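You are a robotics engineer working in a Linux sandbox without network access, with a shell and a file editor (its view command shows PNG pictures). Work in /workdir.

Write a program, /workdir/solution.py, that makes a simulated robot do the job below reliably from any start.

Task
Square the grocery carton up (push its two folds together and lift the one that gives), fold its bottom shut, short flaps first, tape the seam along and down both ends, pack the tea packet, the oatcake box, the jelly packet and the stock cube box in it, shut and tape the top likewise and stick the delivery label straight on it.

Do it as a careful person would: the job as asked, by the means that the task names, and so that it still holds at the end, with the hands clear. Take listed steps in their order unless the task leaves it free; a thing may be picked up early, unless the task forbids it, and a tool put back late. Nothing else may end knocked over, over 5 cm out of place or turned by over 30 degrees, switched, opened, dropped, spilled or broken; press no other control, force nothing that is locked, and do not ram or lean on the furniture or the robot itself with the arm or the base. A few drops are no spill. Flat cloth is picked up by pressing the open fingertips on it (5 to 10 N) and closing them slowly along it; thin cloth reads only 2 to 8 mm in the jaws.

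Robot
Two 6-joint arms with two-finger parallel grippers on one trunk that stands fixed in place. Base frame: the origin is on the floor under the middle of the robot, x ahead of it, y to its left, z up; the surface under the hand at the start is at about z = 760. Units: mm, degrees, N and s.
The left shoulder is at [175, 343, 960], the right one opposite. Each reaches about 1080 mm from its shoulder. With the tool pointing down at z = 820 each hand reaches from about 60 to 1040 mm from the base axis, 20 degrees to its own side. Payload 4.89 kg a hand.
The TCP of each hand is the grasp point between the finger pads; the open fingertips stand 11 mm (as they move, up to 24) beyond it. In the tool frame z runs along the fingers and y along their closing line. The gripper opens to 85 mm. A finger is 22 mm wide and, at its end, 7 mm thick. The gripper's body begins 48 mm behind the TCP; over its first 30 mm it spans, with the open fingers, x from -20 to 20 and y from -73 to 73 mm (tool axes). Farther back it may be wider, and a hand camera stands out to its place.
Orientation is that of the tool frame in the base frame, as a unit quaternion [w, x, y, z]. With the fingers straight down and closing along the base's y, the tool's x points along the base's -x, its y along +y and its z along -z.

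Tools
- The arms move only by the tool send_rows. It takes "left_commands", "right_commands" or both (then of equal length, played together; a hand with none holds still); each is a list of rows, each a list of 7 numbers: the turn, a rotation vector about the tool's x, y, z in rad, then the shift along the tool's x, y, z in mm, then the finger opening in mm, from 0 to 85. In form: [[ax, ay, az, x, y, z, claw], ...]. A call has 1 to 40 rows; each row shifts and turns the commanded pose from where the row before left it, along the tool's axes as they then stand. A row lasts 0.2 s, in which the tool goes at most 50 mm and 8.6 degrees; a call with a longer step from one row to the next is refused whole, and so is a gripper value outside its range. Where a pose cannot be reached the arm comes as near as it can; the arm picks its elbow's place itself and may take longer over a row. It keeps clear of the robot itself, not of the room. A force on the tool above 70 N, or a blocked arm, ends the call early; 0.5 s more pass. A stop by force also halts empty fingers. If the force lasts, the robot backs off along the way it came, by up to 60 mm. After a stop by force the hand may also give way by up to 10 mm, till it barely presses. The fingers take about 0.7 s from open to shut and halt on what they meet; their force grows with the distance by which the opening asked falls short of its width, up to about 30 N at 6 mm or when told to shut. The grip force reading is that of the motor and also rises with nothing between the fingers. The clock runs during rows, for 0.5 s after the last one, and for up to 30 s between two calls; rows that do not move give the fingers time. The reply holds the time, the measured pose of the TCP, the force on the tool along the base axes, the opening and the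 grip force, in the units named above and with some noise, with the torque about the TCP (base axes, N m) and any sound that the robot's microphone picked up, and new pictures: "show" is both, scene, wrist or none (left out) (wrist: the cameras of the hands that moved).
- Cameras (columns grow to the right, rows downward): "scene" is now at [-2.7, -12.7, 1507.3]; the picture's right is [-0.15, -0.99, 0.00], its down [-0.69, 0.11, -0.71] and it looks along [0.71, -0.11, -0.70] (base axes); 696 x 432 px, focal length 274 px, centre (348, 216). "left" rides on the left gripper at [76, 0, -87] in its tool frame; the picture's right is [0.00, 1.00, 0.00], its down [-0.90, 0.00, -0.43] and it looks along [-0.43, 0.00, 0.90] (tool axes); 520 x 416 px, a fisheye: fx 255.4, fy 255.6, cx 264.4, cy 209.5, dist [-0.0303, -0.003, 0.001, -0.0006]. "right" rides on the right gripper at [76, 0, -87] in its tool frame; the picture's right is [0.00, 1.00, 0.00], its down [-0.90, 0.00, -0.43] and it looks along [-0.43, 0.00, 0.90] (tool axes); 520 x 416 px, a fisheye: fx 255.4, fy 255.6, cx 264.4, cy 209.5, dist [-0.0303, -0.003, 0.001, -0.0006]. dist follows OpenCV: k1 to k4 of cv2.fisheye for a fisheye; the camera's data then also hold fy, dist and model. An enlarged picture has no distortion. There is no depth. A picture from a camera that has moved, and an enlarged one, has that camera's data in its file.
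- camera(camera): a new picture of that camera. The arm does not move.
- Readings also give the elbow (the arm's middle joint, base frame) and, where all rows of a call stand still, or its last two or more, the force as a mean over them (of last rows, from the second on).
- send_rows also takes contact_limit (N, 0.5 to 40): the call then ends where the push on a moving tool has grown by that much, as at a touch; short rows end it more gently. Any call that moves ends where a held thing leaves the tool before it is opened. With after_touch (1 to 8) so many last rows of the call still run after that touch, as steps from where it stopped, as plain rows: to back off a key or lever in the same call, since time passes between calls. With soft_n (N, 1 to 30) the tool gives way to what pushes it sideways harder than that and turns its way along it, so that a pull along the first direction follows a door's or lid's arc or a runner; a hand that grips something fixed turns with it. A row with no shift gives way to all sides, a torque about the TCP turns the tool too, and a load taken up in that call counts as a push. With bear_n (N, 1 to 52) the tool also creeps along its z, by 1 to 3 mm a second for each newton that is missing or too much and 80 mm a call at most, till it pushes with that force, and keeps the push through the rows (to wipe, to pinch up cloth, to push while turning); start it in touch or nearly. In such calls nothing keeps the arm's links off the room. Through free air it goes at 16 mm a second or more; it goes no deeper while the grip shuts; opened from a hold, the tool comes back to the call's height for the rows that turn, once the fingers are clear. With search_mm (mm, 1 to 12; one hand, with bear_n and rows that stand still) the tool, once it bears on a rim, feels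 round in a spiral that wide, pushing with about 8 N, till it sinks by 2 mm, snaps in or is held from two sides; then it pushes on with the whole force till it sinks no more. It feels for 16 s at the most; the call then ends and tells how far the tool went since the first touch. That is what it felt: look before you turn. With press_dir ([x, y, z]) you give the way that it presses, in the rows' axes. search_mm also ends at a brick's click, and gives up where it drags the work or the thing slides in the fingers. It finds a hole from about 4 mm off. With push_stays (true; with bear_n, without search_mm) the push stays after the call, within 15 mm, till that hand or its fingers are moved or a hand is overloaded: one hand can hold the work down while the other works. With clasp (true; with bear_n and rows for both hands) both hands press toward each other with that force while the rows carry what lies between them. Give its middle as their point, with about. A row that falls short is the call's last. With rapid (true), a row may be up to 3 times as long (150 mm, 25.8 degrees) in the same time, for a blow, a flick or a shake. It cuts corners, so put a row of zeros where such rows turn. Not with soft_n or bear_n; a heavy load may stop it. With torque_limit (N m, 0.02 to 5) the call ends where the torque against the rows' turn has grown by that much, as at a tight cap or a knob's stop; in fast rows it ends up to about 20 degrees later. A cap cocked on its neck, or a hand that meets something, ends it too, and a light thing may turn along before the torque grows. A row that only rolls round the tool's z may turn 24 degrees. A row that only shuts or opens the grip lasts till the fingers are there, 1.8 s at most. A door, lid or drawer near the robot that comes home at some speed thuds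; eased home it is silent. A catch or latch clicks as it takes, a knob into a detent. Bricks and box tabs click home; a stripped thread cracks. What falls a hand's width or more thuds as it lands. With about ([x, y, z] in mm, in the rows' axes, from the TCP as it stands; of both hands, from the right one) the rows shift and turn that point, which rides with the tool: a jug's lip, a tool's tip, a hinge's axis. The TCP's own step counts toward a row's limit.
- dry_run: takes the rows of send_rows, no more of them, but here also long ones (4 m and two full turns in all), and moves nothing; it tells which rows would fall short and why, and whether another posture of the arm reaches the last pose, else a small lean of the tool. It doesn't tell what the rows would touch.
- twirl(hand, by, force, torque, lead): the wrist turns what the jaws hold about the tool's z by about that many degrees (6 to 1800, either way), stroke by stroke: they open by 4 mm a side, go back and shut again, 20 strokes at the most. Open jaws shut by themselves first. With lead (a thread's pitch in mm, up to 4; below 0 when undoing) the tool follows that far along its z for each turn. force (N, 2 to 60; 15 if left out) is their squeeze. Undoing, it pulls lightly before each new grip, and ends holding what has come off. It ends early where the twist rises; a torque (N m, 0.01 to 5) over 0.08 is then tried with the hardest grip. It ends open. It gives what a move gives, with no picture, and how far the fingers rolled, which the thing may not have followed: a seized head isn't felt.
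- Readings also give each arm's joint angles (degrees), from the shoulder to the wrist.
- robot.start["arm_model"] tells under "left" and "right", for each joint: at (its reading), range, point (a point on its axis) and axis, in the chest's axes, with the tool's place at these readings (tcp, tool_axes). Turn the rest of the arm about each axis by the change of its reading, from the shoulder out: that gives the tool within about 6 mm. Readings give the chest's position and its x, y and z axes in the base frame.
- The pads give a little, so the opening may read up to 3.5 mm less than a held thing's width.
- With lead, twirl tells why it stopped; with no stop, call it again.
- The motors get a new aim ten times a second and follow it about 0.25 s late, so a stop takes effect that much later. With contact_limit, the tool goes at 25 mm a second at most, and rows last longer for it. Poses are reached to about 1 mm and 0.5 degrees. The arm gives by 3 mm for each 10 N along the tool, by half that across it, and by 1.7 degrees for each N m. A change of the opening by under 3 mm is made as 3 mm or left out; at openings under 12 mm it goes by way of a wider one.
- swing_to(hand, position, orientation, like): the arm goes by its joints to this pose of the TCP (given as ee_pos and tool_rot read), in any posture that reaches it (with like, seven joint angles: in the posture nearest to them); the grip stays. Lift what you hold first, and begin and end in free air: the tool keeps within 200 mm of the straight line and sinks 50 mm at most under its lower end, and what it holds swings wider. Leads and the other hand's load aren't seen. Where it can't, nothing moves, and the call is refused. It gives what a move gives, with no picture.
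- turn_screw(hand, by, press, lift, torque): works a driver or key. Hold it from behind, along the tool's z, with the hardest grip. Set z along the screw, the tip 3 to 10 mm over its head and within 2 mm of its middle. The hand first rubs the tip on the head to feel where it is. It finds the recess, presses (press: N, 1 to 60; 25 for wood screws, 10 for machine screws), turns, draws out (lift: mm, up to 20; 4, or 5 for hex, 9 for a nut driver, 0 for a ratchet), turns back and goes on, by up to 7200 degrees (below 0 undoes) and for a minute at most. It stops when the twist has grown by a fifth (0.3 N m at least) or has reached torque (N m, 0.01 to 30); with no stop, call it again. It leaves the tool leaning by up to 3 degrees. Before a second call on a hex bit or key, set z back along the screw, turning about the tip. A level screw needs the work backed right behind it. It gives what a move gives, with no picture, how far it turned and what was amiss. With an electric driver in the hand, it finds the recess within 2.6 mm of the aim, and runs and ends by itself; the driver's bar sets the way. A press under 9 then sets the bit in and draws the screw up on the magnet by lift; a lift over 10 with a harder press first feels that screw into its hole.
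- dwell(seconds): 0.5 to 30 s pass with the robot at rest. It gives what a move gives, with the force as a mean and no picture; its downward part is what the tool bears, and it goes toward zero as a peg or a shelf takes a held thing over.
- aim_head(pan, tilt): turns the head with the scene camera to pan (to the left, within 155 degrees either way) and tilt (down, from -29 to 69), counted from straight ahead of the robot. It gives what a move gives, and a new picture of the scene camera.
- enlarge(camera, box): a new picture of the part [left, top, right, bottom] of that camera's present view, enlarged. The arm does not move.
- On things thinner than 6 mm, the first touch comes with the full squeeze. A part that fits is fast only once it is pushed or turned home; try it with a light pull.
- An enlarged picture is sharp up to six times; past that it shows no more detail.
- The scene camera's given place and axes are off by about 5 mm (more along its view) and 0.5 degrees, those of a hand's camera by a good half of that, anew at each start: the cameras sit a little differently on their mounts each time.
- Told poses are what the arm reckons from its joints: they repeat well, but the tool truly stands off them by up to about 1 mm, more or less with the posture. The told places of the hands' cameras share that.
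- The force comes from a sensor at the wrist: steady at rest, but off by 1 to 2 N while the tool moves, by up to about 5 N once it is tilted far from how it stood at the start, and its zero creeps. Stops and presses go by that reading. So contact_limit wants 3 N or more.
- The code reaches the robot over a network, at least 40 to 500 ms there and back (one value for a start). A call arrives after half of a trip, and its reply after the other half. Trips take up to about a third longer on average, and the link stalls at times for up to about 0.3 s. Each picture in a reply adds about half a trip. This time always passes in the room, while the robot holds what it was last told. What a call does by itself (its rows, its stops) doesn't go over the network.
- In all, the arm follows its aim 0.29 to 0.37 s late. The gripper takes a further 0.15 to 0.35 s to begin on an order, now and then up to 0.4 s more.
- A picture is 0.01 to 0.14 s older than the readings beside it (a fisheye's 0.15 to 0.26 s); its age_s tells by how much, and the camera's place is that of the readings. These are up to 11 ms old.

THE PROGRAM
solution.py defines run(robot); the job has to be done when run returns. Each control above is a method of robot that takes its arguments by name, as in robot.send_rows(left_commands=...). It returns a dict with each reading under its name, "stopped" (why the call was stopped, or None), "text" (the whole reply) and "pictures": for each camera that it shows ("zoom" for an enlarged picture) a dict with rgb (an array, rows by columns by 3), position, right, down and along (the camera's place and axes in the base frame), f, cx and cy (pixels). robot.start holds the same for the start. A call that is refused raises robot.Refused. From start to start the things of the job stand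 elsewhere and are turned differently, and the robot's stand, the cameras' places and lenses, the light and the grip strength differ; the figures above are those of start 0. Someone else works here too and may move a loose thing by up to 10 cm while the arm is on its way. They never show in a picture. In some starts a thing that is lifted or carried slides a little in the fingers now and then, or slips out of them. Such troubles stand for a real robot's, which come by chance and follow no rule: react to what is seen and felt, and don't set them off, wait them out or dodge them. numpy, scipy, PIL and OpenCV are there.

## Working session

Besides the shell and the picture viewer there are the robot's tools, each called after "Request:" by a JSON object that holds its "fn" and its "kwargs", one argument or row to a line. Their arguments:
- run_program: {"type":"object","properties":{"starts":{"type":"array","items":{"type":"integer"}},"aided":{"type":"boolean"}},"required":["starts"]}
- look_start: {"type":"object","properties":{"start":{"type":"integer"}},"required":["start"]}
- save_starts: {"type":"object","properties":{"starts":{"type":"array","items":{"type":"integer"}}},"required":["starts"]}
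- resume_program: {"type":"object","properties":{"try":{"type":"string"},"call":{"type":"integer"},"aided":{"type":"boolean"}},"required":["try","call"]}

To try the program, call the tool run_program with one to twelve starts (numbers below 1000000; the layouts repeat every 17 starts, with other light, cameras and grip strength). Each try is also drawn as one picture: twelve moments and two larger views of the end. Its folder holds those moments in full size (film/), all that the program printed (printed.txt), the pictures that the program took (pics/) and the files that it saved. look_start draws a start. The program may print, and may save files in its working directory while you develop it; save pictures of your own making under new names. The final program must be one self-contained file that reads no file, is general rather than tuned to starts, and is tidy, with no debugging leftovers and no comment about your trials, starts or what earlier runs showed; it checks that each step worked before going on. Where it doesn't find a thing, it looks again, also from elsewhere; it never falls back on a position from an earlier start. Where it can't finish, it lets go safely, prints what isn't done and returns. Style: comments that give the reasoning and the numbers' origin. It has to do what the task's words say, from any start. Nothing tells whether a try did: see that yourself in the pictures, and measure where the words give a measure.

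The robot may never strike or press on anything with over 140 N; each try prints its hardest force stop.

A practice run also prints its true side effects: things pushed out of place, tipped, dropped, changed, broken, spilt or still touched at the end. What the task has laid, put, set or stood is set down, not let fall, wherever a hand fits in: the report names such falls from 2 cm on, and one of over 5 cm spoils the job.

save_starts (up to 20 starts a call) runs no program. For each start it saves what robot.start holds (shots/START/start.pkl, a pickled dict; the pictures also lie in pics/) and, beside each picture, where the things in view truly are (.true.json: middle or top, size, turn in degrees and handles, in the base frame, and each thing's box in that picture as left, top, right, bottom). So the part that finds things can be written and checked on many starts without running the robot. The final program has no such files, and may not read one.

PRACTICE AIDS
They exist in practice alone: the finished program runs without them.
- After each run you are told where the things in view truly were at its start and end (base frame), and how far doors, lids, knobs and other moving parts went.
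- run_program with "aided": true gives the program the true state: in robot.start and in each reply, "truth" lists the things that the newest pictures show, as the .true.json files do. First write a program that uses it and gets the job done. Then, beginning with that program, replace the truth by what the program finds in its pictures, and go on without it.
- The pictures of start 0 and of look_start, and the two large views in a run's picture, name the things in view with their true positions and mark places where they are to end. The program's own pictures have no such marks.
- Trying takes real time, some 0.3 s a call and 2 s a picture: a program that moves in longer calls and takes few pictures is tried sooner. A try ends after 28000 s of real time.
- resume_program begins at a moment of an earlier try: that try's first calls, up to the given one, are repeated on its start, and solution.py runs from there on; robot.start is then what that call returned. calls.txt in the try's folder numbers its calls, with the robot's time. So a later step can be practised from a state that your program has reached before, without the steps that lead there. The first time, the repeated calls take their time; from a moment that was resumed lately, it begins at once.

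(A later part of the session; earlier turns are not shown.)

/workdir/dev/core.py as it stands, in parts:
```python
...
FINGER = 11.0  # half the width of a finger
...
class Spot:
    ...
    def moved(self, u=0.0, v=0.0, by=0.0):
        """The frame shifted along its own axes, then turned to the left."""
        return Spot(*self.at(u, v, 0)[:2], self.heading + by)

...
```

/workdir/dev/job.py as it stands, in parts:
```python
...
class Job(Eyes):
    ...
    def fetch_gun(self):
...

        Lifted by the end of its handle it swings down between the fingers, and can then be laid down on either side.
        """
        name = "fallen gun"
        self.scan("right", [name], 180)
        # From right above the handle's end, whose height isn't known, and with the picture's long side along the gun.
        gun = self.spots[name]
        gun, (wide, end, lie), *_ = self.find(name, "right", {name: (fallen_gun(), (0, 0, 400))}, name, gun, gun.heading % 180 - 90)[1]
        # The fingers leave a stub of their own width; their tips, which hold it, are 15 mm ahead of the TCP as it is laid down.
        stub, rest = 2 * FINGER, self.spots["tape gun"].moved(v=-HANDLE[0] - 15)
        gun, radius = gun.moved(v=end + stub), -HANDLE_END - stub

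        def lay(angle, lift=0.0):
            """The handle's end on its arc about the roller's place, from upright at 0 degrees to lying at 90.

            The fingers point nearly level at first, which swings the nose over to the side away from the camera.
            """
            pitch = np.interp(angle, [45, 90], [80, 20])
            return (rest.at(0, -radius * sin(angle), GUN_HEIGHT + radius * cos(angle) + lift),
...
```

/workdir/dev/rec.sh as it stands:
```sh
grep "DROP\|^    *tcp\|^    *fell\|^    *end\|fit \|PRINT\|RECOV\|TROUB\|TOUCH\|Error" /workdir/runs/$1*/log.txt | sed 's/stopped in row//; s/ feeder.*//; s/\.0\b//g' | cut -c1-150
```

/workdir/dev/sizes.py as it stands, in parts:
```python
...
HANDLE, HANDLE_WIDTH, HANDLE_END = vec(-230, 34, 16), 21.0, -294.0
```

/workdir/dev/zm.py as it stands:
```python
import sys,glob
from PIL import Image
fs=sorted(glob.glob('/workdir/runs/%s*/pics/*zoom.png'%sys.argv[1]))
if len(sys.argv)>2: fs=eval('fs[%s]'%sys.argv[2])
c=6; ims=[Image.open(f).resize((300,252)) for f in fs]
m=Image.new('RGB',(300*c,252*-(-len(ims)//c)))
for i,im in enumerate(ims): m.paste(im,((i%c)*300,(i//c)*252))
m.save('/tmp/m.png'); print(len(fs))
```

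```bash
cd /workdir; bash dev/rec.sh 062 | grep -v "^      tcp" | tail -70; python3 dev/zm.py 062 '-18:'
```

```text
==== DROP 0.4
    fell gun [655, -330, 787] yaw 13 tilt 175 handle [[560, -334, 778]]
    fit gun_is_back (641.4, -362.2, -14.5 deg) [0] q 0.14 0.15 0.0s
    fit fallen gun (510.9, -346.8, 14.2 deg) [22, 9, 'plate up'] q 0.74 0.55 2.3s
    fit find (501.7, -350.3, 13.6 deg) [22, 3, 'plate up'] q 0.87 1.00 0.2s
PRINT Trouble: the fallen gun slipped out of the fingers
    fit gun_is_back (638.8, -363.9, -13.6 deg) [0] q 0.12 0.23 0.0s
    fit fallen gun (925.8, -132.6, 89.9 deg) [40, -15, 'on edge'] q 0.48 0.00 2.4s
    fit fallen gun (771.2, -523, 95.8 deg) [22, 9, 'plate up'] q 0.39 0.00 1.9s
    fit fallen gun (988.7, 210.4, 96 deg) [22, 9, 'hub up'] q 0.26 0.88 2.0s
    fit fallen gun (765.5, -46.2, 121.4 deg) [22, 15, 'plate up'] q 0.50 0.00 2.3s
    fit fallen gun (1007.9, -430.8, 77.1 deg) [22, 15, 'plate up'] q 0.31 0.95 2.3s
PRINT Trouble: nowhere to be seen: fallen gun
    fit gun_is_back (639.2, -363.6, -14.6 deg) [0] q 0.12 0.14 0.0s
    fit fallen gun (926.7, -131.6, 90.3 deg) [40, -15, 'on edge'] q 0.49 0.00 2.2s
    fit fallen gun (770, -523.1, 94.4 deg) [22, 9, 'plate up'] q 0.39 0.00 2.5s
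    fit fallen gun (989.5, 205.2, 97 deg) [40, 12, 'plate up'] q 0.31 0.96 2.6s
    fit fallen gun (774.7, -39.4, 124.2 deg) [34, 15, 'plate up'] q 0.50 0.03 2.0s
    fit fallen gun (1008, -436.2, 77.2 deg) [22, 9, 'plate up'] q 0.29 0.93 2.5s
PRINT Trouble: nowhere to be seen: fallen gun
    fit gun_is_back (636.7, -365.7, -13.4 deg) [0] q 0.13 0.15 0.0s
    fit fallen gun (926.7, -131.6, 90.1 deg) [40, -15, 'on edge'] q 0.50 0.00 2.1s
    fit fallen gun (770.6, -526.5, 94.6 deg) [22, 12, 'plate up'] q 0.39 0.00 2.0s
    fit fallen gun (985.6, 210.7, 94.6 deg) [34, 6, 'hub up'] q 0.33 0.91 2.6s
    fit fallen gun (773.9, -41.7, 122.7 deg) [34, 15, 'plate up'] q 0.49 0.01 2.4s
    fit fallen gun (1014.3, -434.8, 79.3 deg) [28, 9, 'plate up'] q 0.29 0.93 2.2s
PRINT Trouble: nowhere to be seen: fallen gun
    fit gun_is_back (635.7, -366.7, -12.7 deg) [0] q 0.12 0.10 0.0s
RECOVERED False
    end gun None yaw None tilt None handle None
4
```

View /tmp/m.png

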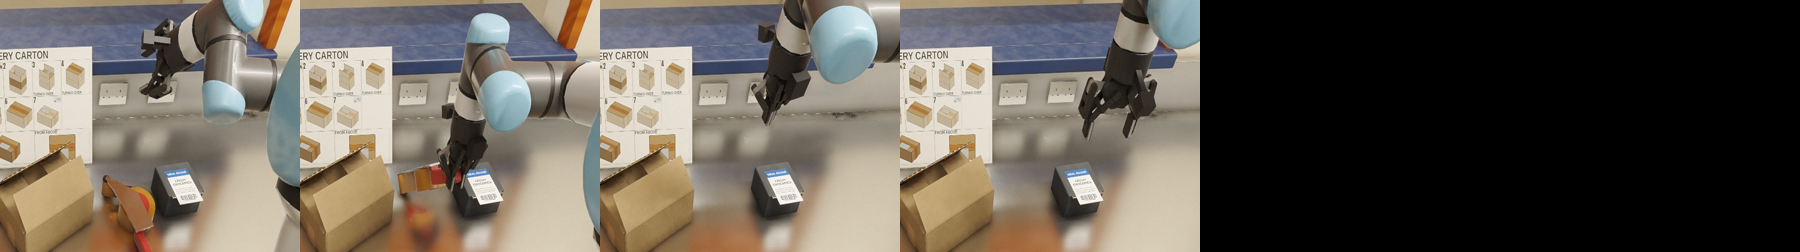

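```bash
cd /workdir; sed -n '/^40[0-9] /,$p' runs/062_start5004/log.txt | grep -v "^    fit" | cut -c1-190 | head -32; echo; grep -n "tcp\|held" runs/058_start5004/log.txt runs/061_start5004/log.txt | cut -c1-200 | head -30
```

```text
400 t1167 watched:1710<gun_is_back:1289 |r 670,-416,997 F0.2,-0.4,-0.5 w85
401 t1168 watched:1710<gun_is_back:1289 |r 670,-416,997 F0.1,-0.7,-0.5 w85
402 t0 gun_is_back:1289<recover:1696 camera btf=52 bw=91 ftf=44 rtf=88 rw=89
403 t1178 watched:1710<scan:789 |r 721,-272,1185 e1.6,0.2,-0.9 F-0.3,-0.2,-0.8 w85
404 t1179 watched:1710<scan:789 |r 721,-272,1185 e1.6,0.1,-0.9 F-0.2,-0.1,-0.9 w85
405 t0 scan:789<fetch_gun:1299 camera btf=52 bw=91 ftf=44 ltf=88 rtf=88 rw=89
406 t1185 watched:1710<fetch_gun:1302 |r 494,-282,1065 F0.1,0.5,-0.6 w85
407 t1186 watched:1710<fetch_gun:1302 |r 495,-282,1065 F0.4,0.5,-0.3 w85
408 t0 fetch_gun:1302<recover:1696 camera btf=52 bw=91 ftf=44 ltf=88 rtf=88 rw=89
   SEEN fallen gun fallen gun err 3.8,-2.4 0.6
409 t1196 watched:1710<fetch_gun:1324 |r 526,-345,1080 F-0.5,-0.2,-0.9 w42
410 t1197 watched:1710<fetch_gun:1324 |r 525,-344,910 F0.3,-0.1,-0.2 w42
411 t1204 watched:1710<touch:295 |r 525,-344,770 F-0.4,-0.3,-0.6 w42
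412 t1205 watched:1710<fetch_gun:1327 |r 525,-344,776 F0.3,-0.1,-0.7 w42
413 t1206 watched:1710<grip:290 |r 525,-344,776 F0.3,-0.3,-0.4 w22
414 t1210 watched:1710<fetch_gun:1339 |r 602,-326,968 F-0.1,-0.4,-3.5 w22
415 t0 gun_state:1686<watched:1711 enlarge btf=52 bw=91 ftf=44 ltf=88 lw=89 rtf=88 rw=89
      tcp [ 602. -326.  968.] w22.0 f34 gun [714.0, -317.0, 878.0] yaw 14.0 tilt 138 handle [[643.0, -317.0, 941.0]] feeder [744.0, -479.0, 797.0]
416 t1212 watched:1710<fetch_gun:1342 |r 603,-325,1112 e-156.0,8.4,-18.8 F0.2,0.1,-0.3 w0 stopped in row 7 (right hand): the held thing left the tool
417 t0 gun_state:1686<watched:1711 enlarge btf=52 bw=91 ftf=44 ltf=88 rtf=88 rw=89
      tcp [ 603. -325. 1112.] w0.0 f25 gun None yaw None tilt None handle None feeder [744.0, -479.0, 797.0]
PRINT Trouble: the fallen gun slipped out of the fingers
418 t1215 watched:1710<grip:290 |l 561,400,1100 F0.1,0.8,-0.4 w85 |r 604,-325,1112 F0.0,0.0,-0.8 w30 heard: thud
419 t1221 watched:1710<rest:728 |r 560,-400,1100 F0.2,0.0,-0.7 w85
420 t1225 watched:1710<gun_is_back:1289 |r 670,-415,996 F0.0,-1.3,0.0 w85
421 t1226 watched:1710<gun_is_back:1289 |r 670,-415,996 F0.0,-1.2,-0.1 w85
422 t0 gun_is_back:1289<recover:1696 camera btf=52 bw=91 ftf=44 rtf=88 rw=89
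423 t1236 watched:1710<scan:789 |r 720,-272,1185 F0.1,-0.1,-0.6 w85
424 t1237 watched:1710<scan:789 |r 720,-272,1185 F0.3,-0.2,-0.7 w85
425 t0 scan:789<fetch_gun:1299 camera btf=52 bw=91 ftf=44 ltf=88 rtf=88 rw=89
426 t1243 watched:1710<scan:789 |r 729,-508,1185 F0.0,-0.2,-0.2 w85
427 t1244 watched:1710<scan:789 |r 729,-507,1185 F0.2,0.2,-0.5 w85

runs/058_start5004/log.txt:57:      tcp [ 661. -373.  982.] w22.0 f7 gun [754.0, -332.0, 875.0] yaw 34.0 tilt 139 handle [[686.0, -356.0, 936.0]] feeder [744.0, -479.0, 797.0]
runs/058_start5004/log.txt:58:435 t1268 watched:1704<fetch_gun:1336 |r 661,-373,1066 e-191.0,-36.6,8.1 F-0.1,-0.1,-3.8 w22 stopped in row 4 (right hand): the held thing left the tool
runs/058_start5004/log.txt:60:      tcp [ 661. -373. 1066.] w22.0 f6 gun [711.0, -374.0, 914.0] yaw 23.0 tilt 109 handle [[672.0, -371.0, 1001.0]] feeder [744.0, -479.0, 797.0]
runs/058_start5004/log.txt:90:      tcp [ 525. -294.  970.] w22.0 f9 gun [634.0, -278.0, 877.0] yaw 18.0 tilt 138 handle [[562.0, -282.0, 939.0]] feeder [744.0, -479.0, 797.0]
runs/058_start5004/log.txt:93:      tcp [ 686. -314. 1139.] w22.8 f10 gun [684.0, -306.0, 975.0] yaw -12.0 tilt 83 handle [[676.0, -320.0, 1069.0]] feeder [744.0, -479.0, 797.0]
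runs/058_start5004/log.txt:94:462 t1342 watched:1704<fetch_gun:1336 |r 851,-336,1104 e-1.2,0.1,45.8 F0.4,1.7,0.8 w19 stopped in row 10 (right hand): the held thing left the tool
runs/058_start5004/log.txt:96:      tcp [ 851. -336. 1104.] w19.2 f0 gun [810.0, -264.0, 830.0] yaw -63.0 tilt 90 handle [[769.0, -185.0, 865.0]] feeder [744.0, -479.0, 797.0]
runs/058_start5004/log.txt:123:      tcp [ 788. -222. 1105.] w24.0 f0 gun [810.0, -264.0, 830.0] yaw -64.0 tilt 90 handle [[771.0, -184.0, 865.0]] feeder [744.0, -479.0, 797.0]
runs/058_start5004/log.txt:126:      tcp [ 853. -336. 1057.] w24.0 f0 gun [810.0, -264.0, 830.0] yaw -64.0 tilt 90 handle [[771.0, -184.0, 865.0]] feeder [744.0, -479.0, 797.0]
runs/058_start5004/log.txt:129:      tcp [ 632. -351.  835.] w24.0 f0 gun [810.0, -264.0, 830.0] yaw -64.0 tilt 90 handle [[771.0, -184.0, 865.0]] feeder [744.0, -479.0, 797.0]
runs/058_start5004/log.txt:132:      tcp [ 632. -351.  786.] w24.0 f0 gun [810.0, -264.0, 830.0] yaw -64.0 tilt 90 handle [[771.0, -184.0, 865.0]] feeder [744.0, -479.0, 797.0]
runs/061_start5004/log.txt:22:      tcp [ 648. -428.  987.] w34.0 f34 gun [701.0, -344.0, 880.0] yaw 58.0 tilt 89 handle [[666.0, -400.0, 948.0]] feeder [744.0, -479.0, 797.0]
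runs/061_start5004/log.txt:25:      tcp [ 838. -338. 1058.] w34.0 f34 gun [935.0, -331.0, 946.0] yaw 4.0 tilt 90 handle [[885.0, -335.0, 1027.0]] feeder [744.0, -479.0, 797.0]
runs/061_start5004/log.txt:28:      tcp [ 617. -352.  839.] w34.0 f34 gun [761.0, -343.0, 820.0] yaw 4.0 tilt 90 handle [[667.0, -349.0, 829.0]] feeder [744.0, -479.0, 797.0]
runs/061_start5004/log.txt:32:      tcp [ 617. -352.  791.] w34.0 f34 gun [757.0, -343.0, 809.0] yaw 4.0 tilt 90 handle [[663.0, -349.0, 792.0]] feeder [744.0, -479.0, 797.0]
runs/061_start5004/log.txt:36:      tcp [ 618. -352.  811.] w34.0 f34 gun [760.0, -336.0, 816.0] yaw 16.0 tilt 135 handle [[666.0, -350.0, 809.0]] feeder [744.0, -479.0, 797.0]
runs/061_start5004/log.txt:60:      tcp [ 699. -314.  980.] w22.0 f34 gun [791.0, -262.0, 879.0] yaw 39.0 tilt 137 handle [[727.0, -291.0, 943.0]] feeder [744.0, -479.0, 797.0]
runs/061_start5004/log.txt:63:      tcp [ 838. -336. 1056.] w22.0 f34 gun [933.0, -313.0, 945.0] yaw 4.0 tilt 50 handle [[874.0, -334.0, 1016.0]] feeder [744.0, -479.0, 797.0]
runs/061_start5004/log.txt:66:      tcp [ 838. -336. 1056.] w22.0 f34 gun [933.0, -313.0, 945.0] yaw 4.0 tilt 50 handle [[874.0, -334.0, 1016.0]] feeder [744.0, -479.0, 797.0]
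runs/061_start5004/log.txt:69:      tcp [ 617. -354.  838.] w22.0 f34 gun [755.0, -328.0, 799.0] yaw 4.0 tilt 5 handle [[663.0, -352.0, 806.0]] feeder [744.0, -479.0, 797.0]
runs/061_start5004/log.txt:73:      tcp [ 616. -355.  817.] w22.0 f34 gun [755.0, -329.0, 789.0] yaw 4.0 tilt 0 handle [[663.0, -352.0, 789.0]] feeder [744.0, -479.0, 797.0]
```

```bash
cd /workdir/dev; python3 - <<'E'
s=open('job.py').read()
s=s.replace('''        # The fingers leave a stub of their own width; their tips, which hold it, are 15 mm ahead of the TCP as it is laid down.
        stub, rest = 2 * FINGER, self.spots["tape gun"].moved(v=-HANDLE[0] - 15)
''','''        # The handle creeps outwards as it swings, so it gets as long a stub as passes under the palm (48 mm, less half its
        # thickness). The fingertips that hold it are 15 mm ahead of the TCP as it is laid down.
        stub, rest = 34.0, self.spots["tape gun"].moved(v=-HANDLE[0] - 15)
''')
open('job.py','w').write(s)
E
./mk.sh core.py sizes.py sight.py eyes.py job.py dbg.py x5.py x6.py
```

```text
(no output)
```

Request:
{"fn": "resume_program", "kwargs": {
  "try": "050_start5004",
  "call": 391,
  "aided": true
}}

```text
start 5004: the program ran to its end; ended at 1832 s after 257 calls; force stops 0; side effects: none; picture: runs/063_start5004/film.png
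truly, at the start (base frame, mm): grocery carton middle [742.0, 72.0, 762.0], turned -91.0 degrees; tea packet middle [651.0, 322.0, 784.0], turned -91.0 degrees; grocery carton inside top [698.0, 73.0, 848.0], turned -91.0 degrees; oatcake box middle [730.0, 319.0, 784.0], turned -95.0 degrees; jelly packet middle [809.0, 315.0, 778.0], turned -92.0 degrees; stock cube box middle [888.0, 311.0, 777.0], turned -96.0 degrees; delivery label middle [718.0, -482.0, 835.0], turned -85.0 degrees; grocery carton back bottom flap middle [646.0, -97.0, 772.0], turned to 0.0 degrees (shut 90.0, open 0.0); grocery tray middle [770.0, 317.0, 766.0], turned -93.0 degrees; grocery carton back wall middle [740.0, -98.0, 772.0], turned to 178.0 degrees (shut 90.0, open 0.0); grocery carton front bottom flap middle [648.0, 73.0, 762.0], turned to 0.0 degrees (shut 90.0, open 0.0); grocery carton left bottom flap middle [653.0, 108.0, 769.0], turned to 0.0 degrees (shut 90.0, open 0.0); grocery carton left wall middle [743.0, 107.0, 769.0], turned to 2.0 degrees (shut 90.0, open 0.0); grocery carton back top flap middle [834.0, -99.0, 772.0], turned to 0.0 degrees (shut 90.0, open 0.0); red tape gun middle [758.0, -326.0, 789.0], turned -1.0 degrees; grocery carton left top flap middle [832.0, 106.0, 769.0], turned to 0.0 degrees (shut 90.0, open 0.0)
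truly, at the end (base frame, mm): grocery carton middle [785.0, 8.0, 812.0], turned -60.0 degrees; oatcake box middle [689.0, 3.0, 827.0], turned 120.0 degrees; stock cube box middle [743.0, -93.0, 808.0], turned -60.0 degrees; delivery label middle [718.0, -482.0, 835.0], turned -85.0 degrees; label feeder middle [744.0, -479.0, 797.0], turned -85.0 degrees; red tape gun middle [745.0, -326.0, 789.0], turned 16.0 degrees; grocery tray middle [770.0, 317.0, 766.0], turned -93.0 degrees; grocery carton back top flap middle [665.0, -64.0, 890.0], turned to 52.0 degrees (shut 90.0, open 0.0); grocery carton right top flap middle [749.0, -105.0, 861.0], turned to 88.1 degrees (shut 90.0, open 0.0); grocery carton back wall middle [636.0, -81.0, 812.0], turned to 91.0 degrees (shut 90.0, open 0.0); grocery carton right wall middle [770.0, -142.0, 812.0], turned to 89.0 degrees (shut 90.0, open 0.0); grocery carton left wall middle [650.0, 69.0, 812.0], turned to 89.0 degrees (shut 90.0, open 0.0)
truly, parts that move: grocery carton back bottom flap turns from 90 (shut) to 0 (open) degrees: 0 at the start, 0 to 0 on the way, 0 at the end; grocery carton back wall turns from 90 (shut) to 0 (open) degrees: 178 at the start, 91 to 178 on the way, 91 at the end; grocery carton front bottom flap turns from 90 (shut) to 0 (open) degrees: 0 at the start, 0 to 90 on the way, 90 at the end; grocery carton left bottom flap turns from 90 (shut) to 0 (open) degrees: 0 at the start, 0 to 0 on the way, 0 at the end; grocery carton left wall turns from 90 (shut) to 0 (open) degrees: 2 at the start, 2 to 89 on the way, 89 at the end; grocery carton back top flap turns from 90 (shut) to 0 (open) degrees: 0 at the start, 0 to 52.1 on the way, 52 at the end; grocery carton left top flap turns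 from 90 (shut) to 0 (open) degrees: 0 at the start, 0 to 87.7 on the way, 87.7 at the end; grocery carton right wall turns from 90 (shut) to 0 (open) degrees: 89 at the start, 89 to 89 on the way, 89 at the end
```

```bash
cd /workdir; bash dev/rec.sh 063 | tail -90; python3 dev/zm.py 063 '-18:'
```

```text
==== DROP 0.4
    fell gun [655, -330, 787] yaw 13 tilt 175 handle [[560, -334, 778]]
    fit gun_is_back (641.4, -362.2, -14.5 deg) [0] q 0.14 0.15 0.0s
    fit fallen gun (512.7, -346.2, 14.4 deg) [22, 6, 'plate up'] q 0.71 0.60 2.5s
    fit find (501.9, -350.6, 13.5 deg) [22, 3, 'plate up'] q 0.86 1.00 0.2s
411 t1204 watched:1711<touch:295 |r 537,-343,782 e-0.7,-0.9,12.2 F0.1,-0.2,0.4 w42  28 (right hand): TOUCH
      tcp [ 610. -325.  973.] w22 f34 gun [715, -317, 891] yaw 14 tilt 146 handle [[636, -319, 943]]
      tcp [ 764. -334. 1123.] w22 f34 gun [819, -314, 997] yaw 3 tilt 68 handle [[784, -333, 1084]]
      tcp [ 840. -338. 1044.] w22 f34 gun [933, -315, 944] yaw 4 tilt 49 handle [[872, -336, 1014]]
      tcp [ 629. -352.  835.] w22 f34 gun [759, -327, 800] yaw 4 tilt 5 handle [[667, -350, 807]]
422 t1232 watched:1711<touch:295 |r 628,-352,814 e-1,-0.3,50 F0.6,0.3,-1.7 w22  10 (right hand): TOUCH
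      tcp [ 628. -352.  814.] w22 f34 gun [759, -327, 789] yaw 4 tilt 0 handle [[667, -350, 789]]
    fit gun_is_back (670, -348.7, 3.3 deg) [0] q 0.79 1.00 0.0s
RECOVERED True
    end gun [760, -327, 789] yaw 4 tilt 0 handle [[668, -350, 789]]
==== DROP 1
    fit tape gun (669.7, -348.3, 3 deg) [0] q 0.79 1.00 0.2s
    fell gun [881, -338, 809] yaw 138 tilt 90 handle [[950, -400, 792]]
    fit gun_is_back (705.6, -379.7, 5 deg) [0] q 0.16 0.54 0.0s
    fit fallen gun (992.4, -437.9, 136.4 deg) [34, 12, 'on edge'] q 0.85 1.00 2.2s
    fit find (991.5, -434.8, 137.7 deg) [34, -3, 'on edge'] q 0.81 1.00 0.2s
461 t1340 watched:1711<touch:295 |r 957,-415,790 e-8,-1.4,20.6 F0.5,0,0.7 w54  26 (right hand): TOUCH
      tcp [ 897. -365.  979.] w34 f30 gun [845, -288, 896] yaw 130 tilt 104 handle [[889, -349, 954]]
      tcp [ 834. -339. 1051.] w34 f34 gun [964, -334, 1011] yaw 2 tilt 90 handle [[876, -337, 1049]]
      tcp [ 834. -339. 1050.] w34 f34 gun [964, -335, 1011] yaw 2 tilt 90 handle [[876, -338, 1048]]
      tcp [ 627. -350.  836.] w34 f34 gun [757, -344, 820] yaw 3 tilt 90 handle [[662, -349, 827]]
472 t1367 watched:1711<touch:295 |r 627,-350,795 e-1.9,0.1,30.5 F0.4,0.4,-0.3 w34  17 (right hand): TOUCH
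      tcp [ 627. -350.  795.] w34 f34 gun [752, -344, 809] yaw 3 tilt 90 handle [[658, -349, 792]]
      tcp [ 628. -350.  815.] w34 f34 gun [755, -340, 816] yaw 15 tilt 135 handle [[661, -352, 811]]
    fit gun_is_back (652, -339.6, 5 deg) [0] q 0.19 0.40 0.0s
    fit fallen gun (597.7, -356.3, 26.1 deg) [22, 6, 'plate up'] q 0.82 1.00 2.4s
    fit find (589.9, -357.6, 25.2 deg) [22, 3, 'plate up'] q 0.88 1.00 0.2s
489 t1418 watched:1711<touch:295 |r 623,-342,782 e0.1,-0.2,12.3 F0.4,-0.5,0.6 w42  28 (right hand): TOUCH
      tcp [ 692. -309.  972.] w22 f34 gun [784, -284, 879] yaw 26 tilt 137 handle [[715, -298, 944]]
      tcp [ 839. -339. 1045.] w22 f34 gun [929, -318, 946] yaw 3 tilt 47 handle [[867, -338, 1015]]
      tcp [ 839. -339. 1045.] w22 f34 gun [929, -318, 946] yaw 3 tilt 47 handle [[867, -338, 1015]]
      tcp [ 629. -351.  835.] w22 f34 gun [753, -329, 798] yaw 2 tilt 4 handle [[660, -350, 804]]
500 t1444 watched:1711<touch:295 |r 628,-352,818 e-0.2,-1.1,54.2 F1.6,-0.1,-1.2 w22  9 (right hand): TOUCH
      tcp [ 628. -352.  818.] w22 f34 gun [753, -329, 789] yaw 2 tilt 0 handle [[660, -350, 789]]
    fit gun_is_back (661.3, -348.3, 2 deg) [0] q 0.80 0.99 0.0s
RECOVERED True
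    end gun [752, -329, 789] yaw 2 tilt 0 handle [[660, -350, 789]]
==== DROP 2
    fit tape gun (661.3, -348.3, 1.8 deg) [0] q 0.78 0.99 0.2s
    fell gun [834, -270, 851] yaw 120 tilt 90 handle [[856, -309, 935]]
    fit gun_is_back (652, -346.9, 1.8 deg) [0] q 0.15 0.30 0.0s
    fit fallen gun (757.7, -499.8, 83.7 deg) [40, -30, 'on edge'] q 0.82 1.00 2.4s
    fit find (759.5, -475.4, 83.9 deg) [40, -30, 'on edge'] q 0.77 1.00 0.2s
540 t1551 watched:1711<touch:295 |r 760,-472,854 e0.4,-0.8,84.5 F-0.4,-1.1,0 w60  13 (right hand): TOUCH
      tcp [ 768. -396. 1043.] w34 f34 gun [772, -351, 915] yaw 85 tilt 90 handle [[770, -375, 1007]]
      tcp [ 832. -342. 1045.] w34 f34 gun [894, -341, 940] yaw 2 tilt 90 handle [[869, -342, 1032]]
      tcp [ 620. -348.  836.] w34 f33 gun [752, -345, 821] yaw 1 tilt 90 handle [[658, -348, 832]]
549 t1577 watched:1711<touch:295 |r 620,-349,789 e-0.7,0.9,25.1 F0.6,0.7,-0.2 w34  19 (right hand): TOUCH
      tcp [ 620. -349.  789.] w34 f34 gun [746, -345, 809] yaw 2 tilt 90 handle [[653, -348, 792]]
      tcp [ 620. -348.  809.] w34 f34 gun [749, -335, 815] yaw 14 tilt 135 handle [[655, -346, 809]]
    fit gun_is_back (646.1, -328.8, 0.6 deg) [0] q 0.16 0.43 0.0s
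    fit fallen gun (594, -349.3, 25.4 deg) [22, 6, 'plate up'] q 0.83 1.00 2.6s
    fit find (586.6, -351.9, 24.4 deg) [22, 3, 'plate up'] q 0.87 1.00 0.2s
566 t1628 watched:1711<touch:295 |r 621,-337,816 e0.8,-0.5,46.4 F0.1,-1.1,-0.8 w42  21 (right hand): TOUCH
572 t1645 watched:1711<touch:295 |r 608,-342,785 e-8.1,-3.8,16.4 F0.7,-0.1,0.9 w42  26 (right hand): TOUCH
      tcp [ 673. -312.  973.] w22 f34 gun [782, -282, 883] yaw 25 tilt 144 handle [[706, -297, 939]]
      tcp [ 832. -343. 1105.] w22 f33 gun [942, -322, 1014] yaw 2 tilt 43 handle [[875, -342, 1078]]
      tcp [ 832. -343. 1045.] w22 f34 gun [941, -322, 954] yaw 2 tilt 43 handle [[874, -342, 1018]]
      tcp [ 619. -350.  836.] w22 f34 gun [755, -331, 804] yaw 1 tilt 6 handle [[662, -350, 814]]
583 t1672 watched:1711<touch:295 |r 619,-351,808 e-0.9,-1.2,44.2 F0.3,0.1,-1.6 w22  12 (right hand): TOUCH
      tcp [ 619. -351.  808.] w22 f34 gun [755, -331, 789] yaw 1 tilt 0 handle [[662, -350, 789]]
    fit gun_is_back (664.8, -349.3, 1.2 deg) [0] q 0.79 0.98 0.0s
RECOVERED True
    end gun [756, -331, 789] yaw 1 tilt 0 handle [[663, -350, 789]]
==== DROP 0
    fit tape gun (664.8, -349.3, 1.2 deg) [0] q 0.78 0.97 0.1s
    fell gun [752, -362, 806] yaw 21 tilt 90 handle [[667, -394, 778]]
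    fit gun_is_back (693.2, -384, 6.5 deg) [0] q 0.24 0.18 0.0s
    fit fallen gun (648.7, -396.8, 18.3 deg) [34, -24, 'on edge'] q 0.72 0.99 2.5s
    fit find (638.7, -407.2, 20.3 deg) [34, -24, 'on edge'] q 0.71 1.00 0.2s
621 t1765 watched:1711<touch:295 |r 649,-404,814 e0.7,-0.3,44.5 F-0.7,-0.2,0.4 w54  21 (right hand): TOUCH
627 t1783 watched:1711<touch:295 |r 636,-408,783 e-7.6,-2.8,14.5 F0.4,-0.6,0 w54  27 (right hand): TOUCH
      tcp [ 702. -382.  972.] w34 f34 gun [816, -342, 897] yaw 20 tilt 90 handle [[736, -371, 940]]
      tcp [ 835. -346. 1045.] w34 f34 gun [948, -345, 959] yaw 1 tilt 90 handle [[876, -346, 1021]]
      tcp [ 624. -350.  835.] w34 f34 gun [761, -348, 831] yaw 1 tilt 90 handle [[667, -350, 819]]
636 t1806 watched:1711<touch:295 |r 624,-350,788 e0.3,-0,23.7 F0.1,0.3,-0.2 w34  19 (right hand): TOUCH
      tcp [ 624. -350.  788.] w34 f34 gun [757, -348, 806] yaw 1 tilt 90 handle [[666, -350, 778]]
      tcp [ 625. -350.  808.] w34 f34 gun [759, -339, 815] yaw 4 tilt 45 handle [[667, -357, 799]]
    fit gun_is_back (662, -366.1, 15.6 deg) [0] q 0.79 1.00 0.0s
RECOVERED True
    end gun [745, -326, 789] yaw 16 tilt 0 handle [[660, -369, 789]]
18
```

View /tmp/m.png

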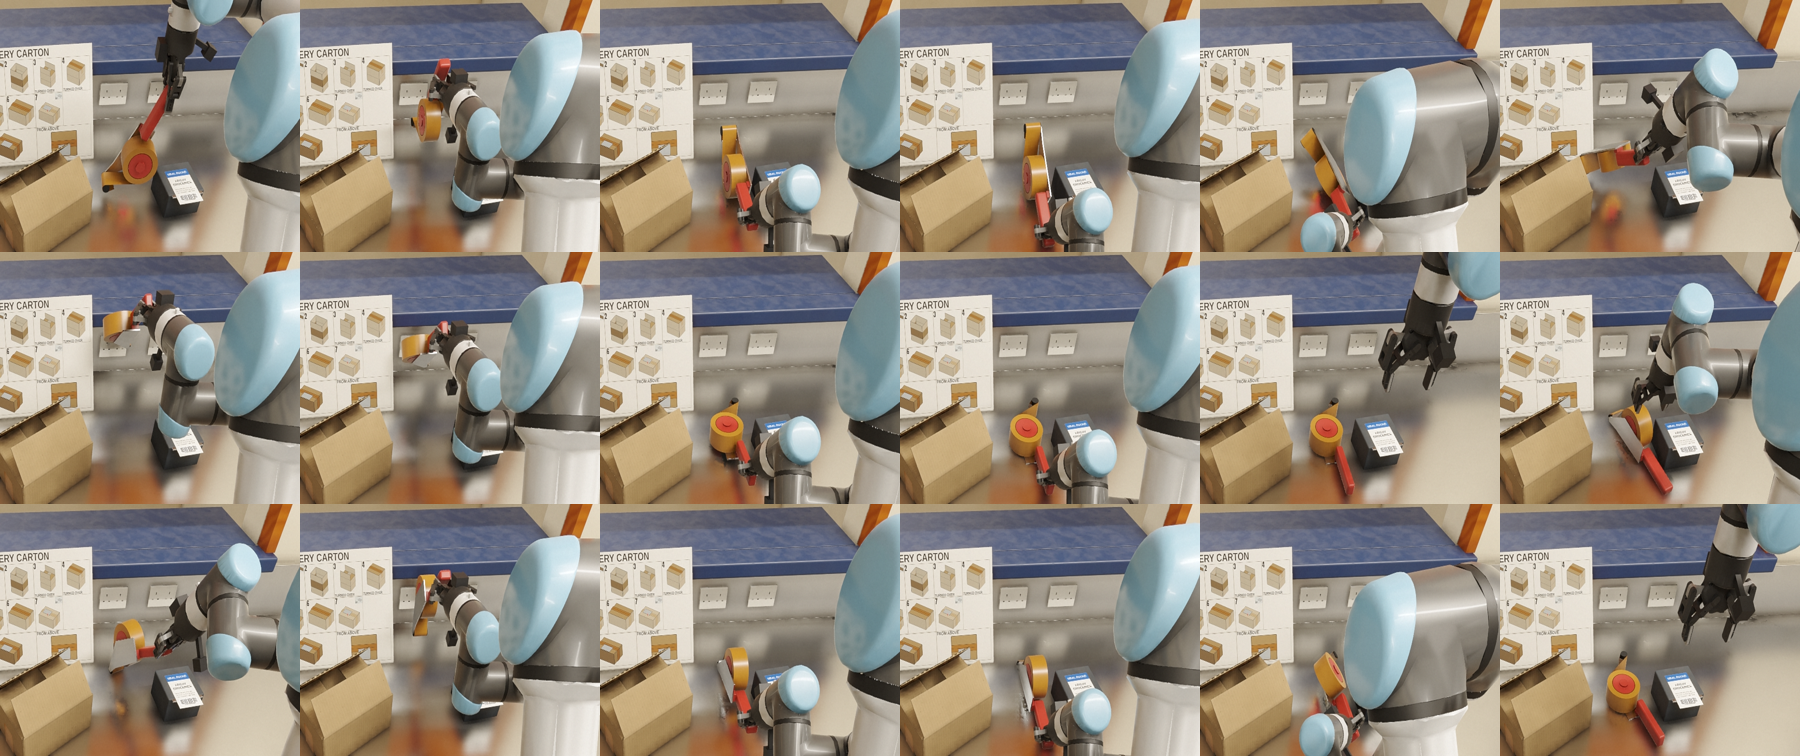

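```bash
cd /workdir/dev; sed -n '/def gun_is_back/,/def tape(/p' job.py; awk 'length>140{print FILENAME": "FNR": "length}' core.py sizes.py sight.py eyes.py job.py main.py; cat fake.py
```

```text
    def gun_is_back(self):
        """Whether the gun was put back, or else shows hub up and well within the 50 mm and 30 degrees allowed of its place."""
        rest = self.spots["tape gun"]
        if self.gun_rest and self.look("right", rest.at(0, 0, 330), 90).fit(tape_gun(), rest, 30, 15).clear:
            self.gun_rest = None
        return not self.gun_rest

    def fetch_gun(self):
        """Bring a gun that has slipped out of the fingers back to its place, hub up.

        Lifted by the end of its handle it swings down between the fingers, and can then be laid down on either side.
        """
        name = "fallen gun"
        self.scan("right", [name], 180)
        # From right above the handle's end, whose height isn't known, and with the picture's long side along the gun.
        gun = self.spots[name]
        gun, (wide, end, lie), *_ = self.find(name, "right", {name: (fallen_gun(), (0, 0, 400))}, name, gun, gun.heading % 180 - 90)[1]
        # The handle creeps outwards as it swings, so it gets as long a stub as passes under the palm (48 mm, less half its
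        # thickness). The fingertips that hold it are 15 mm ahead of the TCP as it is laid down.
        stub, rest = 34.0, self.spots["tape gun"].moved(v=-HANDLE[0] - 15)
        gun, radius = gun.moved(v=end + stub), -HANDLE_END - stub

        def lay(angle, lift=0.0):
            """The handle's end on its arc about the roller's place, from upright at 0 degrees to lying at 90.

            The fingers point nearly level at first, which swings the nose over to the side away from the camera.
            """
            pitch = np.interp(angle, [45, 90], [80, 20])
            return (rest.at(0, -radius * sin(angle), GUN_HEIGHT + radius * cos(angle) + lift),
                    rest.axes @ frame((0, sin(pitch), -cos(pitch)), (0, -1, -1)))

        # Straight down suits any height of the handle; aslant, the fingers get under what overhangs it, or farther out.
        for along in (-UP, unit(gun.V * 0.6 - UP), unit(BASE.V * 0.4 - UP)):
            # So the gun turns over if the camera is on the nose's side now.
            place, R = gun.at(0, 0, 0) - along * 150, frame(along, gun.V if lie == "plate up" else -gun.V)
            if any(self.arm["right"].posture((place + along * by, R)) is None for by in (0, 140)):
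                continue
            roll = self.joints("right", (place, R))[5]
            R = turn(UP, roll - np.clip(roll, -171, 171)) @ R
            self.fly("right", (place, R, wide + 20))
            # In to what the handle lies on, and back by more than the fingertips advance as they close.
            self.touch("right", along * 140, 4, 5)
            self.move(right=[self.here("right", -along * 6)])
            self.grip(right=0)
            if HANDLE_WIDTH - 4 < self.width("right") < 2 * HANDLE_WIDTH:
                break
            self.grip(right=wide + 20)
            self.move(right=[(place, R)], step=15)
        else:
            raise Trouble("the tape gun's handle is not between the fingers")
        self.carries["right"], self.taken["right"] = name, (*lay(90), 56)

        # Up on an arc about the roller, so that it doesn't drag, and across with the nose above the feeder and the goods.
        arc = [self.here("right", radius * (gun.V * (1 - cos(a)) + UP * sin(a))) for a in (15, 30, 45)]
        self.move(right=arc, step=15)
        x, y, _ = arc[-1][0]
        high = frame((sin(20), 0, -cos(20)), R[:, 0]), frame((sin(20), 0, -cos(20)), -rest.V)
        self.travel(right=[*[(vec(min(x, 880), y, TABLE + 400), R) for R in high], lay(10, 60), lay(10)], step=25)
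        self.move(right=[lay(a) for a in range(10, 81, 5)], step=15)
        self.touch("right", -UP * 70, 9, 3)
        # The handle is half as thick again as it is wide. On edge, the gun balances up to 24 degrees: tip it by 45, away from the feeder.
        if self.width("right") > 1.25 * HANDLE_WIDTH:
            p, R, _ = self.here("right", UP * 20)
            self.move(right=[(p, R), (p, turn(rest.V, -45) @ R)], step=5, spin=4)
        del self.carries["right"]
        self.grip(right=56)
        self.move(right=[self.here("right", -self.aim["right"][1][:, 2] * 100)], step=15)

    def tape(self, end):
import sys, pickle, json, glob, collections
src = ''.join(open('/workdir/dev/' + f).read() for f in ('core.py', 'sizes.py', 'sight.py', 'eyes.py', 'job.py', 'dbg.py')); exec(compile(src, 'sol', 'exec'))
open('/tmp/sol.py', 'w').write(src)
def seg(a, b, r, name): return [(a + (b - a) * t, r, name) for t in np.linspace(0, 1, max(2, int(np.linalg.norm(b - a) / 20)))]
def body(A, q, op):
    p, R, P, _ = A.forward(q); z = R[:, 2]; wc = p - 242 * z
    lat = unit(P[4] - P[3]); d5 = unit(wc - P[4])
    s = seg(P[2], P[3], 40, 'fore') + seg(P[3] - lat * 15, P[4], 42, 'w1') + seg(P[4] - d5 * 15, wc, 42, 'w2') + seg(wc - z * 15, p - 135 * z, 39, 'w3')
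    s += seg(P[2] - lat * 10, P[2] + lat * 135, 60, 'elbow')
    s += seg(P[1], P[2] + lat * 135, 48, 'upper') + seg(P[0], P[1], 62, 'shoulder')
    th = 46 * (1 - op / 85); ey, ez = 30.6 + 31.5 * cos(th) + 3.8 * sin(th), -86 + 31.5 * sin(th) - 3.8 * cos(th)
    dy, dz = ey + 6.1 * cos(th) - 47.1 * sin(th), ez + 6.1 * sin(th) + 47.1 * cos(th)
    for sy in (-1, 1):
        for sx in (-1, 1):
            s += [(p + R @ vec(sx * 8, sy * ey, ez), 8, 'knuckle'), (p + R @ vec(sx * 8, sy * dy, dz), 8, 'knuckle'), (p + R @ vec(sx * 8, sy * (dy + ey) / 2, (dz + ez) / 2), 8, 'knuckle'), (p + R @ vec(sx * 12, sy * 35, -90), 8, 'palm')]
        s += [(p + R @ vec(0, sy * (op / 2 + 5), -5), 8, 'finger')]
    for zz in (-98, -110): s += [(p + R @ vec(84, 0, zz), 14, 'cam'), (p + R @ vec(-42, 0, zz), 13, 'block')]
    return s, p, R
def arr(b): return np.array([x[0] for x in b]), np.array([x[1] for x in b], float)
def gap(a, b):
    (Pa, ra), (Pb, rb) = arr(a), arr(b)
    D = np.linalg.norm(Pa[:, None] - Pb[None], axis=2) - ra[:, None] - rb[None]
    i, j = np.unravel_index(D.argmin(), D.shape); return D[i, j], a[i][2] + '-' + b[j][2]
def boxgap(b, spot, size, h0=0):
    P, r = arr(b); L = (P - spot.at(0, 0, h0 + size[2] / 2)) @ spot.axes
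    D = np.linalg.norm(np.maximum(np.abs(L) - np.array(size) / 2, 0), axis=1) - r; i = D.argmin(); return D[i], b[i][2]
def gunbody(o, RG):
    s = seg(o + RG @ vec(-285, 33, 0), o + RG @ vec(-165, 33, 0), 17, 'handle') + [(o + RG @ vec(0, 0, c), 13, 'roller') for c in (-14, 14)]
    return s + [(o + RG @ vec(-106 + 42 * cos(a), 60 + 42 * sin(a), c), 13, 'roll') for a in range(0, 360, 30) for c in (-14, 14)]
class Fake:
    class Refused(Exception): pass
    def __init__(s, n):
        s.start = pickle.load(open(f'/workdir/shots/{n}/start.pkl', 'rb')); s.A = {h: Arm(s.start, h) for h in HANDS}
        s.q = {h: s.A[h].at.copy() for h in HANDS}; s.p = {h: s.A[h].forward(s.q[h])[:2] for h in HANDS}; s.op = dict(left=85, right=85); s.T = {}
        for f in glob.glob(f'/workdir/shots/{n}/pics/*.true.json'):
            for t in json.load(open(f))['things']: s.T[t['name']] = t
        t = s.T['tea packet']['centre']; s.dx = 70 * (t[0] > 680); s.dy = 70 * (t[1] > 290)
        s.T.setdefault('red tape gun', dict(centre=[758, -327], handles=[[664, -344]], yaw=-1))
        s.bad = collections.OrderedDict(); s.calls = s.rows = 0; s.start = {**s.start, **s.reply()}
    def reply(s, stopped=None):
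        r = dict(t=0, stopped=stopped, text='', pictures=dict(left=None, right=None))
        for h in HANDS:
            x, y, z, w = Rotation.from_matrix(s.p[h][1]).as_quat(); q = s.q[h]
            r.update({h + '_ee_pos': s.p[h][0], h + '_tool_rot': [w, x, y, z], h + '_ft_force': [0, 0, 0], h + '_joint angles': [q[0], q[1], 0, *q[2:]]})
            r[h + '_width'] = s.op[h] + 3 * ('pack' in getattr(s, 'who', '')) or (22 if 'gun' in getattr(s, 'who', '') else 3.6)
        return r
    def camera(s, camera): return s.reply()
    def flag(s, kind, val, what=''):
        k = (s.step, s.who, kind)
        if k not in s.bad or val < s.bad[k][0]: s.bad[k] = (val, what)
    def send_rows(s, left_commands=None, right_commands=None, contact_limit=None, **kw):
        s.who = caller(); C = {h: c for h, c in zip(HANDS, (left_commands, right_commands)) if c}; n = len(next(iter(C.values()))); s.calls += 1
        stop = None
        if contact_limit and contact_limit <= 7:
            d = np.linalg.norm(next(iter(C.values()))[0][3:6])
            if n < 40 and 'label' not in s.who: n -= int((8 if 'clasp' in s.who or 'pack' in s.who else 4) / d + 0.5); stop = 'touch'
        for i in range(n):
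            s.rows += 1
            for h, c in C.items():
                r = c[i]; p, R = s.p[h]
                assert np.linalg.norm(r[3:6]) <= 50 and np.linalg.norm(r[:3]) <= math.radians(8.6)
                s.p[h] = p + R @ np.array(r[3:6]), R @ Rotation.from_rotvec(r[:3]).as_matrix(); s.op[h] = r[6]
                q = s.A[h].follow(s.p[h], s.q[h])
                if q is None: s.flag(h + ' UNREACHABLE', -1, fmt(s.p[h][0])); continue
                if np.abs(q - s.q[h]).max() > 25: s.flag(h + ' jump', -np.abs(q - s.q[h]).max(), fmt(q))
                s.q[h] = q; m = np.minimum(q - s.A[h].range[:, 0], s.A[h].range[:, 1] - q)
                if q[2] < 28: s.flag(h + ' elbow', q[2])
                m[2] = 99
                if m.min() < 3: s.flag(h + ' limit', m.min(), fmt(q))
                if min(abs(q[4]), 180 - abs(q[4])) < 20: s.flag(h + ' singular', abs(q[4]))
            if i % 2 and i < n - 1: continue
            g = s.job; B = {}
            for h in HANDS: B[h], p, R = body(s.A[h], s.q[h], s.op[h])
            if g.carries.get('right') == 'tape gun':
                B['right'] = B['right'] + gunbody(p + R @ g.gun_in_hand[0], R @ g.gun_in_hand[1])
            d, w = gap(B['left'], B['right'])
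            if d < float(os.environ.get('GAP', 25)): s.flag('arms', d, w)
            lab = s.T['delivery label']
            obs = dict(table=(Spot(950 + s.dx, -300 + s.dy, 0), (1400, 800, 40), -40), leaflet=(Spot(1015 + s.dx, -90 + s.dy, 0), (420, 200, 100), 0), leaflet2=(Spot(1040 + s.dx, -90 + s.dy, 0), (420, 200, 265), 0),
                       goods=(Spot(760 + s.dx, 247 + s.dy, 0), (125, 300, 44), 0), feeder=(Spot(lab['centre'][0] + 14, lab['centre'][1], 0), (124, 146, 76), 0))
            t = s.T['red tape gun']
            if g.carries.get('right') != 'tape gun': G = Spot(*t['handles'][0][:2], t['yaw']).moved(u=33, v=236); obs['gun'] = (G.moved(u=-63, v=-106), (100, 70, 58), 0); obs['gun2'] = (G.moved(u=-63, v=-106), (70, 100, 58), 0); obs['handle'] = (Spot(*t['handles'][0][:2], t['yaw']), (24, 130, 46), 0)
            if g.state.startswith(('top', 'bottom')) and not re.search('clasp|roll|slide|stand|tip_', s.who):
                rim = RIM[g.state.split()[0]]
                obs['carton'] = (g.carton, (247, 177, rim), 0)
                if s.step.startswith('pack') or g.state.endswith('open') and 'fold' not in s.who and 'press' not in s.who:
                    del obs['carton']
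                    for k in (-1, 1): obs['end%d' % k] = (g.carton.moved(u=k * 122), (3.5, 177, rim + 86), 0); obs['flank%d' % k] = (g.carton.moved(v=k * 87), (247, 3.5, rim + 86), 0)
            for h in C:
                b = [x for x in B[h] if x[2] not in ('finger', 'roller')]
                for name, o in obs.items():
                    d, w = boxgap(b, *o)
                    if d < 12: s.flag(h + ' ' + name, d, w)
        return s.reply(stop)
class Plan:
    def __init__(s, photo): s.photo = photo
    def fit(s, parts, guess, *a): return Sighting(guess, [0], 1, 1)
def bare_stretch(*a): return 0
def log(*a): pass
import builtins; print = builtins.print
class Kin(Job):
    def photo(s, hand): pass
    def scan(s, hand):
        things = [n for n in THINGS if THINGS[n][1] == hand]
        for ahead, aside in ((780, 300), (780, 550), (780, 50), (650, 300), (900, 300)): s.look(hand, BASE.at(SIDE[hand] * aside, ahead, 520), -SIDE[hand] * 25)
        T = {k.replace('grocery carton ', ''): v for k, v in s.robot.T.items()}
        for n in things: s.spots[n] = true_spot(T, n, 'flat'); s.spots[n].heading = wrap(s.spots[n].heading)
    def survey(s):
        super().survey(); w = [float(x) for x in os.environ.get('WORK', '0,0,0').split(',')]; s.work = Spot(s.work.x + w[0], s.work.y + w[1], s.work.heading + w[2]); s.carton = true_spot({k.replace('grocery carton ', ''): v for k, v in s.robot.T.items()}, 'carton', 'flat')
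    def find(s, name, hand, looks, state, guess, side):
        eye = guess.at(*looks[state][1]); s.look(hand, eye, side); p, R = s.pose(hand); d = np.linalg.norm(p + R @ CAMERA_AT - eye)
        if d > 5: s.robot.flag('look short ' + state, -d)
        return state, Sighting(guess, [dict(flat=2, skewed=35, square=82).get(state, 0)], 1, 1)
    def bear(s, hand, d, n, most=0):
        k = 0.0 if most == 8 else 20.0 if n > 20 else 7.0
        s.move(**{hand: [s.here(hand, d * k)]}); return k
    def calibrate(s, name):
        spot = s.see(name)
        for side, v in ((90, 120), (90, -120), (-90, 0)): s.look(THINGS[name][1], spot.at(0, v, 330), side)
    def measure_gun(s):
        t = GUN_TO_TOOL.T @ turn((0, 1, 0), float(os.environ.get('TILT', 0))); s.gun_in_hand = -t @ GUN_GRIP, t
        return vec(0, 0, TABLE + GUN_HEIGHT + HUB[2])
    def is_packed(s, name): s.see_carton('top open'); return name in s.packed
    def pack(s, name): super().pack(name); s.packed.append(name)
    def is_labelled(s): s.see_carton('top shut'); return hasattr(s, 'lab')
    def stick_label(s): super().stick_label(); s.lab = 1
if __name__ == '__main__':
    allbad = collections.OrderedDict()
    for n in [int(a) for a in sys.argv[1:] if a.isdigit()]:
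        r = Fake(n); g = Kin(r); r.job = g
        for name, done, work in g.steps():
            r.step = name
            if not g.achieve(done, work): print(n, 'GAVE UP', name, r.who); break
        g.withdraw()
        print(n, 'calls', r.calls, 'rows', r.rows, 'work', g.work)
        for k, v in r.bad.items():
            k = (k[1], k[2]); e = allbad.setdefault(k, [v[0], v[1], set()]); e[2].add(n)
            if v[0] < e[0]: e[:2] = v
    for k, e in allbad.items(): print('%-42s %-18s %6.0f %s %s' % (*k, e[0], e[1], sorted(e[2])))
```

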